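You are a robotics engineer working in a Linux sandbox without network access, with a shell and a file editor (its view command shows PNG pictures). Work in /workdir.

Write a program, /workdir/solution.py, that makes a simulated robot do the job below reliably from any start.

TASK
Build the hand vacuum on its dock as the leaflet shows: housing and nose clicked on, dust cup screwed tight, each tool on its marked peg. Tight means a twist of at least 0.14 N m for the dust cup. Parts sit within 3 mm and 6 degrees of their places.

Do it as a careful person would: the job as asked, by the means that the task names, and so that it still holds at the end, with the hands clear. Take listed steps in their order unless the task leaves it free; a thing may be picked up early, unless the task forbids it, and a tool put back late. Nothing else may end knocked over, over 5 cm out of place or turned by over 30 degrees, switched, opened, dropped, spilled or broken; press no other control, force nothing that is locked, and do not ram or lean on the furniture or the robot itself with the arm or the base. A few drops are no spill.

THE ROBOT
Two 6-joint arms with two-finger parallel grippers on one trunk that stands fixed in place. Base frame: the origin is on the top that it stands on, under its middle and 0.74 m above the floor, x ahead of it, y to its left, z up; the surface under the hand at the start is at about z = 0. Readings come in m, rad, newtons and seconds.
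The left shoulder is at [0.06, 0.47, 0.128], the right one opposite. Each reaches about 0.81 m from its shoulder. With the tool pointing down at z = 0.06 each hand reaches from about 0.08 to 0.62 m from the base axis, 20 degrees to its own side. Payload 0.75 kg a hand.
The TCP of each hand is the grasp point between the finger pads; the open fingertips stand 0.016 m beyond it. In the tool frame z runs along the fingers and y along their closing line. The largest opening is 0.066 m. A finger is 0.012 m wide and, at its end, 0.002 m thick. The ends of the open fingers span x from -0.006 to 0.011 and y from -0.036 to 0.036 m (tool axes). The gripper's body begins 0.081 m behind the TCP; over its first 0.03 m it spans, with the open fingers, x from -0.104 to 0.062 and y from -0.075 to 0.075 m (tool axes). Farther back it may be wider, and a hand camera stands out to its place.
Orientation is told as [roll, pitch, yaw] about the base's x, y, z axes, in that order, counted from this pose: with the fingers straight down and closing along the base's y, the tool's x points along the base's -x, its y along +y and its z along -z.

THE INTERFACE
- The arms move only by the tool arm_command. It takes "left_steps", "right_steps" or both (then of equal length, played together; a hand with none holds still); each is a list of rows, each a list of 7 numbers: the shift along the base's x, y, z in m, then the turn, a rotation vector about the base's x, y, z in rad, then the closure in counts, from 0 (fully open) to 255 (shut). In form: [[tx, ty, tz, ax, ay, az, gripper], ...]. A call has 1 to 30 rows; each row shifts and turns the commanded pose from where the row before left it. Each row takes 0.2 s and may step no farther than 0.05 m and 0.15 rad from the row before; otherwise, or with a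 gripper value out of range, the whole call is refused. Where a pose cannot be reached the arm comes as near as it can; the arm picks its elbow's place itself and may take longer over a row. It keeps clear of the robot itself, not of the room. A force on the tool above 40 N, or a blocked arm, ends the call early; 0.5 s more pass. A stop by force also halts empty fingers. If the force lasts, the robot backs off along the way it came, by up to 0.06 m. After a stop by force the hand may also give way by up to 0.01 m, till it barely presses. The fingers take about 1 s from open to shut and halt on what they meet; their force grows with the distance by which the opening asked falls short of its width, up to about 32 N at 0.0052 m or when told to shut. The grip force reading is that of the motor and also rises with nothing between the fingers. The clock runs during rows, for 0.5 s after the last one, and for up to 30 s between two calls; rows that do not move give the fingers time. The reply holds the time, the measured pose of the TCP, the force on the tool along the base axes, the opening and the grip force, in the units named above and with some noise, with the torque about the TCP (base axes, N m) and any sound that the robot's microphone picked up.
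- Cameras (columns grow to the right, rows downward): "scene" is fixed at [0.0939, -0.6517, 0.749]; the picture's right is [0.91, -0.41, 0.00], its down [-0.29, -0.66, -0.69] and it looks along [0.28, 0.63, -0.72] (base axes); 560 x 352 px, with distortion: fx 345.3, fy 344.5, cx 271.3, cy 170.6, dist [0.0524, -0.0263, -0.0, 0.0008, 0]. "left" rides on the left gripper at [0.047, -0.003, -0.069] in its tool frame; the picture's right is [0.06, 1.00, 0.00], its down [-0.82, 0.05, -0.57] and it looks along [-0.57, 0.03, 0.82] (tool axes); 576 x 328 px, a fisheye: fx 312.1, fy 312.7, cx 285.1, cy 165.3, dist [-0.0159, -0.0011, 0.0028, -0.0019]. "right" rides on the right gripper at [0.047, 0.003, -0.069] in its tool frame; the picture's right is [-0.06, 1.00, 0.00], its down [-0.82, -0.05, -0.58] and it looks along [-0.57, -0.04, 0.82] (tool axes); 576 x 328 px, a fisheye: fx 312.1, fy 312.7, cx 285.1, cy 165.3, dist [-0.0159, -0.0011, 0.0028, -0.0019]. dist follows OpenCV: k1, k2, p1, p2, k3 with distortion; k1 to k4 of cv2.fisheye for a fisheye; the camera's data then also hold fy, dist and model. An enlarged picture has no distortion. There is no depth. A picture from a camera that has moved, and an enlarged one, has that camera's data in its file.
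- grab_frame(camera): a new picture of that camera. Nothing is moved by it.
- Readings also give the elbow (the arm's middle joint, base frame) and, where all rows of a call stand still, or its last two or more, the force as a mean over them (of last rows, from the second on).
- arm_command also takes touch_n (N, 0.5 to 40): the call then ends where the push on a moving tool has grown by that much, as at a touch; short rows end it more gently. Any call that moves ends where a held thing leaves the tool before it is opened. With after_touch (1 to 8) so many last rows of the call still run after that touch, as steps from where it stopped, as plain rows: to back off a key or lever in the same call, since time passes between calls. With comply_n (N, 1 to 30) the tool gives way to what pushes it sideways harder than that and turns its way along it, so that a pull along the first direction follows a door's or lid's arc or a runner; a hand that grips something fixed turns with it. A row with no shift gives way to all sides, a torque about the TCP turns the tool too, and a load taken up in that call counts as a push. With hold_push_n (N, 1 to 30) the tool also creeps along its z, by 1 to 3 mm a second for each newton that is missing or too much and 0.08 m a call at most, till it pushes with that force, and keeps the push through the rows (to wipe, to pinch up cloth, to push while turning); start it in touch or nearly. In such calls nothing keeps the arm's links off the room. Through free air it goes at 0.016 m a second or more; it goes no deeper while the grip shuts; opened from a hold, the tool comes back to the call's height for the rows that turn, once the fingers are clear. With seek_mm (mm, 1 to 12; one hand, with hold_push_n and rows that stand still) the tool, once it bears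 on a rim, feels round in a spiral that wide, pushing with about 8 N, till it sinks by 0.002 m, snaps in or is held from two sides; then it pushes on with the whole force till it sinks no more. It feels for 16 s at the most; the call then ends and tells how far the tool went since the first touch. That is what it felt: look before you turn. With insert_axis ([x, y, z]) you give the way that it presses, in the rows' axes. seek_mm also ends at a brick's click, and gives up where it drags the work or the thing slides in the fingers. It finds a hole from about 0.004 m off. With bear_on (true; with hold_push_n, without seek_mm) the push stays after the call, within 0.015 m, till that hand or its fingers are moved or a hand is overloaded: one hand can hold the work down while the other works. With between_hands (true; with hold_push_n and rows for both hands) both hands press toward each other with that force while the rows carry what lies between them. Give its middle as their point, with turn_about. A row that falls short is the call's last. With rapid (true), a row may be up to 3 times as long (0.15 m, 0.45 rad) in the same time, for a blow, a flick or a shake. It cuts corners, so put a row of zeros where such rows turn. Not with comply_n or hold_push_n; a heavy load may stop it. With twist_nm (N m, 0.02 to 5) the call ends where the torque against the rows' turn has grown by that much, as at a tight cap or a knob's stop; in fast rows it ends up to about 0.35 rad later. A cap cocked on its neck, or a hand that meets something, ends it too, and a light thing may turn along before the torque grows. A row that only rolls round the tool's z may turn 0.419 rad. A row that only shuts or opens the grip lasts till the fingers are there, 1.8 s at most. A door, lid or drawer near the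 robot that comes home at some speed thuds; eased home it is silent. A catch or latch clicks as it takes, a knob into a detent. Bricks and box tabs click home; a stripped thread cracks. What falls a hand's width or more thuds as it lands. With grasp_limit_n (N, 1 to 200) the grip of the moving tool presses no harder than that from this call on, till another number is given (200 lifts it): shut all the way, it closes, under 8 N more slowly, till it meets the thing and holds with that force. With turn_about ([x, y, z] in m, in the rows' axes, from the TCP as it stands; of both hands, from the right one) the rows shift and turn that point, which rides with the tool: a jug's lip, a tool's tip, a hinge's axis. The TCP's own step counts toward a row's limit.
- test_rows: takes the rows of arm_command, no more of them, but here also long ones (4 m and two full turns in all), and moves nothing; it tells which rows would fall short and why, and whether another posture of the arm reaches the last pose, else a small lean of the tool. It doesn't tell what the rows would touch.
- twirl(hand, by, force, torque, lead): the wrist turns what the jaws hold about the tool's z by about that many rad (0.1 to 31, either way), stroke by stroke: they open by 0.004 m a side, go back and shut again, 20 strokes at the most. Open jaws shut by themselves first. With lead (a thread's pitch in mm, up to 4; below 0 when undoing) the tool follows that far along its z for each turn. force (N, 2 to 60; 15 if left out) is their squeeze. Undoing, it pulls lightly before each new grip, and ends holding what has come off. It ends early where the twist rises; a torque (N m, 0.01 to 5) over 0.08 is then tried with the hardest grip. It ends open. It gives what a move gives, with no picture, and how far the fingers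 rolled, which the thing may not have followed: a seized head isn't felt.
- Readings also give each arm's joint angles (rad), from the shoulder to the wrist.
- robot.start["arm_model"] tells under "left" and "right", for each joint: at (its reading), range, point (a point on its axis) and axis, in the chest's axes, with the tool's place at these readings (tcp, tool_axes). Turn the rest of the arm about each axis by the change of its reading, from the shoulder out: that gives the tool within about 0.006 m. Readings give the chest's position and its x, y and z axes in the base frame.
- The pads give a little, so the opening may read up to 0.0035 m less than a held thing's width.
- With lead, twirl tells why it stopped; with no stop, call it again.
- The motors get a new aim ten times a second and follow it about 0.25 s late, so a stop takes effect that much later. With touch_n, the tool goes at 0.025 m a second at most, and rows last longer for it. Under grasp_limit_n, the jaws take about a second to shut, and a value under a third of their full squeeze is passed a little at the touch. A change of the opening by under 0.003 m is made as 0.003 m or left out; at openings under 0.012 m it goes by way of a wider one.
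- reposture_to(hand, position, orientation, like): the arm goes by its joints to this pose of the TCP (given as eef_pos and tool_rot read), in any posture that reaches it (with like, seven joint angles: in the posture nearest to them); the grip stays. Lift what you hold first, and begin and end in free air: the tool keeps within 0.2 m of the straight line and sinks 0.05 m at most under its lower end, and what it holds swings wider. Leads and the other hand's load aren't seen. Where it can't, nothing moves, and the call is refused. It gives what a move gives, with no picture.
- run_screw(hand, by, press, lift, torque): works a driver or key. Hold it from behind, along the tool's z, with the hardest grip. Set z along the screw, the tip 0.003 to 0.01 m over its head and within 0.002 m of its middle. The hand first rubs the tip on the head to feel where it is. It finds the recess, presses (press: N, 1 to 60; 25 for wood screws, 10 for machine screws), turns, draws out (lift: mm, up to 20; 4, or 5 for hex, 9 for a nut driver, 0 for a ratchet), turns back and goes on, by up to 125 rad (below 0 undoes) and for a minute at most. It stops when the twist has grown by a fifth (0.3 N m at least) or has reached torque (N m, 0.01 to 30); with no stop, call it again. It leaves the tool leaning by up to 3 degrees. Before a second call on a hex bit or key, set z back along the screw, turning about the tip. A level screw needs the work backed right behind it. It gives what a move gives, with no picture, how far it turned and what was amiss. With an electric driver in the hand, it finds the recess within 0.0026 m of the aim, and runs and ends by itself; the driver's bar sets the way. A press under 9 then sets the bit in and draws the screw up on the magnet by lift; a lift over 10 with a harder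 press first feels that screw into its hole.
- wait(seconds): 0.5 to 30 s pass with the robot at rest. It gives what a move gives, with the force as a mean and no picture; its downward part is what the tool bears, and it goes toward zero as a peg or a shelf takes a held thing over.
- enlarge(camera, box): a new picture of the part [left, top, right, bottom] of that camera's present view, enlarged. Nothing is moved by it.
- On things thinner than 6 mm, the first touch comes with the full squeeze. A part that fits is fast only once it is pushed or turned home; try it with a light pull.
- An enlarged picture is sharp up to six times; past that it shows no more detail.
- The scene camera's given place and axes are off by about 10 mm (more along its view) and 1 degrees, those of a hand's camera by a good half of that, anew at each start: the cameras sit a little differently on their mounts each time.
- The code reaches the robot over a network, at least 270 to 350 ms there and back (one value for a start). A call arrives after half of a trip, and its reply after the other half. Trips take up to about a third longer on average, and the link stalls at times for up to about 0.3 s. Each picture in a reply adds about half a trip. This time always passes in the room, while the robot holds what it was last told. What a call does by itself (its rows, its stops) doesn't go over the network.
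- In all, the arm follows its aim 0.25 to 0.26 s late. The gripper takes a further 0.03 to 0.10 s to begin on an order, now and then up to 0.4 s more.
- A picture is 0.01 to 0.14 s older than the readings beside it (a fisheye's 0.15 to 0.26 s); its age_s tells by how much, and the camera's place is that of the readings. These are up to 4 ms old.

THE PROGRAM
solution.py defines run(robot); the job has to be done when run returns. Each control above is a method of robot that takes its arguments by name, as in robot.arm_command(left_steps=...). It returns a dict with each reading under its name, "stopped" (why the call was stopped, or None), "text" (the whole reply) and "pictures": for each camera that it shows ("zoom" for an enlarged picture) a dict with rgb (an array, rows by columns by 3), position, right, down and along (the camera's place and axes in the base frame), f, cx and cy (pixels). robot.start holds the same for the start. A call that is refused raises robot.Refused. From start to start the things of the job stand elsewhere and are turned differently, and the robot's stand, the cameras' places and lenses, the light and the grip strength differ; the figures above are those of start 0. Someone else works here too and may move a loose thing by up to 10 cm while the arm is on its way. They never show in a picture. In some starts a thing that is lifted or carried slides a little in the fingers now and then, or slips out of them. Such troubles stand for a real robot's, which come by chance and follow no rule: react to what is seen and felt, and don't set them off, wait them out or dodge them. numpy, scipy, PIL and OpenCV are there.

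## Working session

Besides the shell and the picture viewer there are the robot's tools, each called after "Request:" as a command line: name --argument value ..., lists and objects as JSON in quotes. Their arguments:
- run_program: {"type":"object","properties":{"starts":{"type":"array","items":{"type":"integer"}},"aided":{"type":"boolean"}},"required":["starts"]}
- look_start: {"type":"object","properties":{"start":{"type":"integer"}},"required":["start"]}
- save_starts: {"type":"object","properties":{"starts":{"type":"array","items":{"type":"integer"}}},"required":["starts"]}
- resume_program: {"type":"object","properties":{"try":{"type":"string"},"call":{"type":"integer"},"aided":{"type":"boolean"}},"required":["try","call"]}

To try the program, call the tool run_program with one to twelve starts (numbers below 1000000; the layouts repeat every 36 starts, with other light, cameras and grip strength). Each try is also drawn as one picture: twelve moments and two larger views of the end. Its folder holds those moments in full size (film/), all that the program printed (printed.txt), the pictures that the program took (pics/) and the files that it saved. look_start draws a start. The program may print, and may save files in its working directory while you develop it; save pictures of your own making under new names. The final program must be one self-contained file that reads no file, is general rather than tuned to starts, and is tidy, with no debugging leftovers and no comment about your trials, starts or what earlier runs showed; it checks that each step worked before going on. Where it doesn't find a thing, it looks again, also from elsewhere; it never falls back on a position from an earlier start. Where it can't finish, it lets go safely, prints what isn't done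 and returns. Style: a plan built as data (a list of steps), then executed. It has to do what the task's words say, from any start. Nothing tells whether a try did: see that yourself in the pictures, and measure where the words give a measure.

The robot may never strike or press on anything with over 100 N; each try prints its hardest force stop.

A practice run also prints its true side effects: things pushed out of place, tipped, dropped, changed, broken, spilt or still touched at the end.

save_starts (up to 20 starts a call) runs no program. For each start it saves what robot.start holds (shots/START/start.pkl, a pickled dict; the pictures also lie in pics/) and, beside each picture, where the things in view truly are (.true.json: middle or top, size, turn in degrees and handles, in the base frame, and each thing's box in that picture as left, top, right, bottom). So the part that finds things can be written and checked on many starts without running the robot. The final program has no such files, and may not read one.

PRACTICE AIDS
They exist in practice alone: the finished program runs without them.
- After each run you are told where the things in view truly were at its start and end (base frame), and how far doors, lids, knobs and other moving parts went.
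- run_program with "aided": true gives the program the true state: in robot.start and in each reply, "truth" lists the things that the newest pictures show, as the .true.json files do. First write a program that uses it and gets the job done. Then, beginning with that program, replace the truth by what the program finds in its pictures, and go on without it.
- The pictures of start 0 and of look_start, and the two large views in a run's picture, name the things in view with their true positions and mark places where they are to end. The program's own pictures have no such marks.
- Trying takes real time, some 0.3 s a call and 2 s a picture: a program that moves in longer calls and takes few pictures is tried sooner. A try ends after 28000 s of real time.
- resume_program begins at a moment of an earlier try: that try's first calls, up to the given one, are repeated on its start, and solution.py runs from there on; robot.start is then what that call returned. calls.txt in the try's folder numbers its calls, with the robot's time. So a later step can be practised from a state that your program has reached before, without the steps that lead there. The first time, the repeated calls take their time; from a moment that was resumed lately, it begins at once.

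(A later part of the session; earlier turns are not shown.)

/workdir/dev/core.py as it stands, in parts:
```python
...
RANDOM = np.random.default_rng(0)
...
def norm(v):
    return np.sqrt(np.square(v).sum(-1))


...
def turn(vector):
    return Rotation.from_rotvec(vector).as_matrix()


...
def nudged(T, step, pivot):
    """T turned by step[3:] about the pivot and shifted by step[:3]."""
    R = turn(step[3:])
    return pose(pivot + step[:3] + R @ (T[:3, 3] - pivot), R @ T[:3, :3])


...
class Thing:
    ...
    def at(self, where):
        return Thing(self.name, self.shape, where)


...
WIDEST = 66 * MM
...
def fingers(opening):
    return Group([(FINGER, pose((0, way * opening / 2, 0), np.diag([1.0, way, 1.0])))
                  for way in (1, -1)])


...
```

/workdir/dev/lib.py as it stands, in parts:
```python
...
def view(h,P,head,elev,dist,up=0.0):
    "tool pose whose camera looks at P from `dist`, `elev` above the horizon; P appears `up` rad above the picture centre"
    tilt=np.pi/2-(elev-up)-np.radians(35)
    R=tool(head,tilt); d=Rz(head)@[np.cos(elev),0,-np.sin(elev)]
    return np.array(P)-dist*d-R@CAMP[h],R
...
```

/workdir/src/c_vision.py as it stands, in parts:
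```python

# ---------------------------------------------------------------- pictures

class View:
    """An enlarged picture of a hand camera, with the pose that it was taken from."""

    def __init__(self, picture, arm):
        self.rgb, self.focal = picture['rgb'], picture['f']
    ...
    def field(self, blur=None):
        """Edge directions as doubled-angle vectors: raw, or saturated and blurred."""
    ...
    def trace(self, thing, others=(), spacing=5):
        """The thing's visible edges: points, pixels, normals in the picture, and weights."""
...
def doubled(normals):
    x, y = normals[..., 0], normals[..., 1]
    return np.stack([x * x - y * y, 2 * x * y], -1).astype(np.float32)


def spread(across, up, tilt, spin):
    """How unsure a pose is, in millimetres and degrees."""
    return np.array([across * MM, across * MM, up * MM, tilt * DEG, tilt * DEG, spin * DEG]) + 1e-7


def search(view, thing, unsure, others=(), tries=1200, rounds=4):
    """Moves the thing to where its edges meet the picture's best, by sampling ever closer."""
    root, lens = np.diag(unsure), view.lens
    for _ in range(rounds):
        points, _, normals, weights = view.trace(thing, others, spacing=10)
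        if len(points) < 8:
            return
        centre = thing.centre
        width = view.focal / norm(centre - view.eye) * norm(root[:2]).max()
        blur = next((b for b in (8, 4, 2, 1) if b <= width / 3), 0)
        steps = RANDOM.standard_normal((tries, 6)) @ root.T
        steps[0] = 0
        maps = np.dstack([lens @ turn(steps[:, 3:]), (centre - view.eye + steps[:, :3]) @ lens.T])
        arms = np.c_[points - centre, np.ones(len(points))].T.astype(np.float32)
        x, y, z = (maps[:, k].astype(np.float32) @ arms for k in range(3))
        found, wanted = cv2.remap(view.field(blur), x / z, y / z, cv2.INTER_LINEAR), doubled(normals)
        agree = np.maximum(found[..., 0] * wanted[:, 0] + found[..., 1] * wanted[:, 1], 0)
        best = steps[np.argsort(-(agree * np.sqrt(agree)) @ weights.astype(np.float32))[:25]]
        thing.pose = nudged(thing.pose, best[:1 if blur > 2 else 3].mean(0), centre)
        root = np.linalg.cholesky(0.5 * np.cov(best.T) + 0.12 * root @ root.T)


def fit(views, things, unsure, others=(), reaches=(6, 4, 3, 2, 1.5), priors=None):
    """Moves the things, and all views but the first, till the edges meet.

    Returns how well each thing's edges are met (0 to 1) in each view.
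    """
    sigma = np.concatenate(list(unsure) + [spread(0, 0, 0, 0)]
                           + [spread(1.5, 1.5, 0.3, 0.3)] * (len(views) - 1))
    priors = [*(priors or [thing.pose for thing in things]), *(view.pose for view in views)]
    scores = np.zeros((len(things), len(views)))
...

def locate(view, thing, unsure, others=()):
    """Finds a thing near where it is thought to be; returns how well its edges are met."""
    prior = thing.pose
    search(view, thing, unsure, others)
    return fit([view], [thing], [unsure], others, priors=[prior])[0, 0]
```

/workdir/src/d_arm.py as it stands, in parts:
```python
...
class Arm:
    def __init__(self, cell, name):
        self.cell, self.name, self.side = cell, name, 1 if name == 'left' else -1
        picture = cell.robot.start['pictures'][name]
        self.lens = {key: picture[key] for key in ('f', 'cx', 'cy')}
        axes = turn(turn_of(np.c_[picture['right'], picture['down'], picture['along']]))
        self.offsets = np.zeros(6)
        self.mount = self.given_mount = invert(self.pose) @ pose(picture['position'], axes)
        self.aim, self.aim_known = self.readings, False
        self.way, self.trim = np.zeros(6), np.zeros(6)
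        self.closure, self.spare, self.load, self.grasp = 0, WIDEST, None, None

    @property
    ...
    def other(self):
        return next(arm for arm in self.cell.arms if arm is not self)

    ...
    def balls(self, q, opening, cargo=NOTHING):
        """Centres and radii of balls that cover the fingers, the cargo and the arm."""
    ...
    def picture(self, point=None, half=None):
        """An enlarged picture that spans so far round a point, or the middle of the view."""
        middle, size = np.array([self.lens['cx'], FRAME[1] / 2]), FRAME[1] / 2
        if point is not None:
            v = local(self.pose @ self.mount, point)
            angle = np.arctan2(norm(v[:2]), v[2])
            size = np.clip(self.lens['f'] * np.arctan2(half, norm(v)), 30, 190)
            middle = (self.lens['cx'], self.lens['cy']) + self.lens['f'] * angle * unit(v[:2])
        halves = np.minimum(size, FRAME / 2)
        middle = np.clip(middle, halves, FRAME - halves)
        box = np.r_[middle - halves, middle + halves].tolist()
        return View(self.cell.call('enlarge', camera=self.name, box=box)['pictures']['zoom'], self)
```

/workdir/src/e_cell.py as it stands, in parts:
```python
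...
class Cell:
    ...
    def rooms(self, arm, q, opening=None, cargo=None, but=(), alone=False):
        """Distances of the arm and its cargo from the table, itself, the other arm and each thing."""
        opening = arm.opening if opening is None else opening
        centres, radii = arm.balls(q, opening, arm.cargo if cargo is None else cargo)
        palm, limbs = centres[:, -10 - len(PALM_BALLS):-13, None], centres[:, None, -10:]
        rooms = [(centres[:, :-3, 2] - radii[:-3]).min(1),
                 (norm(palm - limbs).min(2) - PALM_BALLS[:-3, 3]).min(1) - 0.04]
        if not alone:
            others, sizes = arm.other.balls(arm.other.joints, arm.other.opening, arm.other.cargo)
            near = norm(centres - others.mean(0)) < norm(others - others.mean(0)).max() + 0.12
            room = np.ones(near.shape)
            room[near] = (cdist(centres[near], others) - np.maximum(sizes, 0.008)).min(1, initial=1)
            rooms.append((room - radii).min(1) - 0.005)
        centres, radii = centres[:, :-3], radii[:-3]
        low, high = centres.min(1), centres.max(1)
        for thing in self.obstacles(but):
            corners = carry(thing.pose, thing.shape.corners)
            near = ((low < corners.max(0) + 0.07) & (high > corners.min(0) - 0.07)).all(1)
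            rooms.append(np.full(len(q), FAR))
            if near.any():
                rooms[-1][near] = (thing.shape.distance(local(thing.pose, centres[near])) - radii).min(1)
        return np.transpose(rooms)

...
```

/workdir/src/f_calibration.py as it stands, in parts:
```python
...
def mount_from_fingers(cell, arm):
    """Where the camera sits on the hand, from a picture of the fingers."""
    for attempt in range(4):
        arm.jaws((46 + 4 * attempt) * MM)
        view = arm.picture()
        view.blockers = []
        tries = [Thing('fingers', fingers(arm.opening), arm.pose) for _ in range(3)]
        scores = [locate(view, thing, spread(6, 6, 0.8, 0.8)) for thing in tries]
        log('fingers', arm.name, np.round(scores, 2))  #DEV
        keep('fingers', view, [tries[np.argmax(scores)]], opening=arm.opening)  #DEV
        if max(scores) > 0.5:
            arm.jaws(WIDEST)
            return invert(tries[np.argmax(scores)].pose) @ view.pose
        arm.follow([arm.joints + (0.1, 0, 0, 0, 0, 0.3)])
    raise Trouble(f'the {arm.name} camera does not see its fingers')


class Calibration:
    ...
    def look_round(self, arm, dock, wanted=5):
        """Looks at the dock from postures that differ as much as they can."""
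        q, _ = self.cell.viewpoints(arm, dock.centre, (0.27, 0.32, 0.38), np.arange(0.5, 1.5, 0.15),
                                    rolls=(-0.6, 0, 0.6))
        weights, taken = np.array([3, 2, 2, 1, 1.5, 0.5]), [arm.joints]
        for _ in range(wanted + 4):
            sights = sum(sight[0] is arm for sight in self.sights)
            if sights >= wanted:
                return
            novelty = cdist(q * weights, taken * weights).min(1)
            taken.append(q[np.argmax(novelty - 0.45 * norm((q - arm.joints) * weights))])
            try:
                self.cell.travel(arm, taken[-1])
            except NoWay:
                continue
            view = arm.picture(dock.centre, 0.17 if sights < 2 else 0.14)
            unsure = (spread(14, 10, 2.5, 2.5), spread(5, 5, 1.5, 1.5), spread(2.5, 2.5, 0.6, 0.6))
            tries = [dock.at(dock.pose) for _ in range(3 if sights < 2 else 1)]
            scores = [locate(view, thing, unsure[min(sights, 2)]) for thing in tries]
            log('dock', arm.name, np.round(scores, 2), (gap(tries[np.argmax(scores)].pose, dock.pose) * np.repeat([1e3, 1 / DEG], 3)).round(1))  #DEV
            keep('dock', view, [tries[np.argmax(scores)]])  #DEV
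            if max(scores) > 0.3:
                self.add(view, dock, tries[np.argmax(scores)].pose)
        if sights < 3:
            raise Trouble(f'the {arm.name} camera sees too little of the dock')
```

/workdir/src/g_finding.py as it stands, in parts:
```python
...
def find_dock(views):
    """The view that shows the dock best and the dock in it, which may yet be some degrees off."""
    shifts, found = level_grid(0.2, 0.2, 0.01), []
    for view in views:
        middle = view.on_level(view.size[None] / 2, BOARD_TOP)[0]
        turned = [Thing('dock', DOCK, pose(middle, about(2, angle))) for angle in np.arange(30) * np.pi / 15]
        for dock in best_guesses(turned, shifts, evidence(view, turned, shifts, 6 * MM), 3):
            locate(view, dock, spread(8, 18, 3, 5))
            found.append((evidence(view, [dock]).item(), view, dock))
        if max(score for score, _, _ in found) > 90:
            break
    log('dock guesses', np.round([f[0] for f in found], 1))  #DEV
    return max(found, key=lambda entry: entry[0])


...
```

View /workdir/start0/pics/000_scene.png

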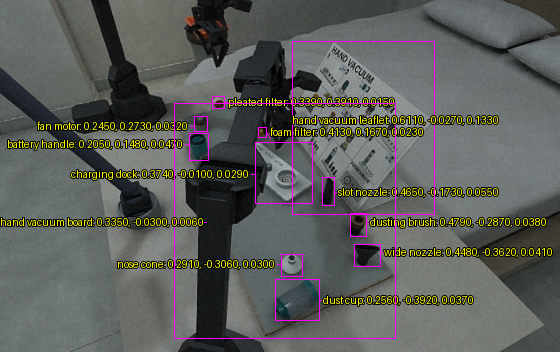

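```bash
cd /workdir && python3 - <<'EOF'
import re
def sub(f,a,b,n=1):
    s=open(f).read(); assert s.count(a)>=1,(f,a); open(f,'w').write(s.replace(a,b) if n==0 else s.replace(a,b,n))
# search over several views, and track()
s=open('src/c_vision.py').read()
i=s.index('def search('); j=s.index('def fit(')
s=s[:i]+'''def agreement(view, thing, steps, others):
    """How well the picture's edges meet the thing's after each of these small steps."""
    points, _, normals, weights = view.trace(thing, others, spacing=10)
    if len(points) < 8:
        return np.zeros(len(steps))
    centre, lens = thing.centre, view.lens
    width = view.focal / norm(centre - view.eye) * steps[:, :2].std(0).max()
    blur = next((b for b in (8, 4, 2, 1) if b <= width / 3), 0)
    maps = np.dstack([lens @ turn(steps[:, 3:]), (centre - view.eye + steps[:, :3]) @ lens.T])
    arms = np.c_[points - centre, np.ones(len(points))].T.astype(np.float32)
    x, y, z = (maps[:, k].astype(np.float32) @ arms for k in range(3))
    found, wanted = cv2.remap(view.field(blur), x / z, y / z, cv2.INTER_LINEAR), doubled(normals)
    agree = np.maximum(found[..., 0] * wanted[:, 0] + found[..., 1] * wanted[:, 1], 0)
    return (agree * np.sqrt(agree)) @ weights.astype(np.float32)


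def search(views, thing, unsure, others=()):
    """Moves the thing to where its edges meet the pictures' best, by sampling ever closer."""
    root = np.diag(unsure)
    for turn_number in range(4):
        steps = RANDOM.standard_normal((1200, 6)) @ root.T
        steps[0] = 0
        scores = sum(agreement(view, thing, steps, others) for view in views)
        if not scores.any():
            return
        best = steps[np.argsort(-scores)[:25]]
        thing.pose = nudged(thing.pose, best[:3 if turn_number else 1].mean(0), thing.centre)
        root = np.linalg.cholesky(0.5 * np.cov(best.T) + 0.12 * root @ root.T)


'''+s[j:]
i=s.index('def locate(')
s=s[:i]+'''def locate(view, thing, unsure, others=(), scales=(1, 1, 2, 2, 3.5, 3.5)):
    """Finds a thing near where it is thought to be; returns how well its edges are met.

    As long as they are met badly, it searches again, wider by the given scales.
    """
    prior, best = thing.pose, 0
    for attempt, scale in enumerate(scales):
        trial = thing.at(prior)
        search([view], trial, scale * unsure, others)
        score = fit([view], [trial], [scale * unsure], others, priors=[prior])[0, 0]
        if score > best + 0.015 * scale:
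            thing.pose, best = trial.pose, score
        if attempt and best > WELL_MET:
            break
    return best
'''
s=s.replace('''# ---------------------------------------------------------------- pictures

''','''# ---------------------------------------------------------------- pictures

WELL_MET, MET = 0.36, 0.24  # share of a thing's edges that a picture shows: beyond doubt, and enough


''')
open('src/c_vision.py','w').write(s)
sub('src/f_calibration.py','''        tries = [Thing('fingers', fingers(arm.opening), arm.pose) for _ in range(3)]
        scores = [locate(view, thing, spread(6, 6, 0.8, 0.8)) for thing in tries]
''','''        tries = [Thing('fingers', fingers(arm.opening), arm.pose) for _ in range(3)]
        scores = [locate(view, thing, spread(6, 6, 0.8, 0.8), scales=[1]) for thing in tries]
''')
sub('src/f_calibration.py','scores = [locate(view, thing, unsure[min(sights, 2)]) for thing in tries]','scores = [locate(view, thing, unsure[min(sights, 2)], scales=[1]) for thing in tries]')
sub('src/g_finding.py','locate(view, dock, spread(8, 18, 3, 5))','locate(view, dock, spread(8, 18, 3, 5), scales=[1])')
# claimed postures
sub('src/d_arm.py','''        self.closure, self.spare, self.load, self.grasp = 0, WIDEST, None, None
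''','''        self.closure, self.grip, self.load, self.grasp = 0, None, None, None
        self.claimed = np.zeros((0, 6))  # postures that the other arm must leave room for
''')
sub('src/e_cell.py','''            others, sizes = arm.other.balls(arm.other.joints, arm.other.opening, arm.other.cargo)
''','''            postures = np.vstack([arm.other.joints, arm.other.claimed])
            others, sizes = arm.other.balls(postures, arm.other.opening, arm.other.cargo)
            others, sizes = np.vstack(others), np.tile(sizes, len(postures))
''')
sub('src/d_arm.py','''        if point is not None:
            v = local''','''        if half:
            v = local''')
EOF
cat tmp/t_find.txt; grep -n "spare" src/*.py
```

```text
10 batt 0.65, fan  0.71, moto 0.63, foam 0.93, plea 0.72, mesh 0.48, dust 0.70, nose 0.56, slot 0.77, dust 0.65, wide 0.75 | 57 s
14 batt 0.70, fan  0.56, moto 0.70 BAD(15mm 1deg), foam 0.90, plea 0.67, mesh 0.53, dust 0.67, nose 0.52, slot 0.78, dust 0.74, wide 0.76 | 46 s
17 batt 0.70, fan  0.56, moto 0.64, foam 0.86, plea 0.52, mesh 0.48, dust 0.62, nose 0.45, slot 0.73, dust 0.66, wide 0.77 | 38 s
21 batt 0.66, fan  0.26, moto 0.61 BAD(14mm 0deg), foam 0.91, plea 0.59, mesh 0.44, dust 0.61, nose 0.52, slot 0.72, dust 0.65, wide 0.79 | 66 s
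src/j_job.py:112:        arm.spare = kinds.openings[kind]
src/j_job.py:114:        arm.jaws(arm.spare)
src/j_job.py:133:        arm.jaws(arm.spare)
src/j_job.py:144:        costs = hardship(self.cell, arm, thing, tools, np.full(len(tools), arm.spare), rise)
```

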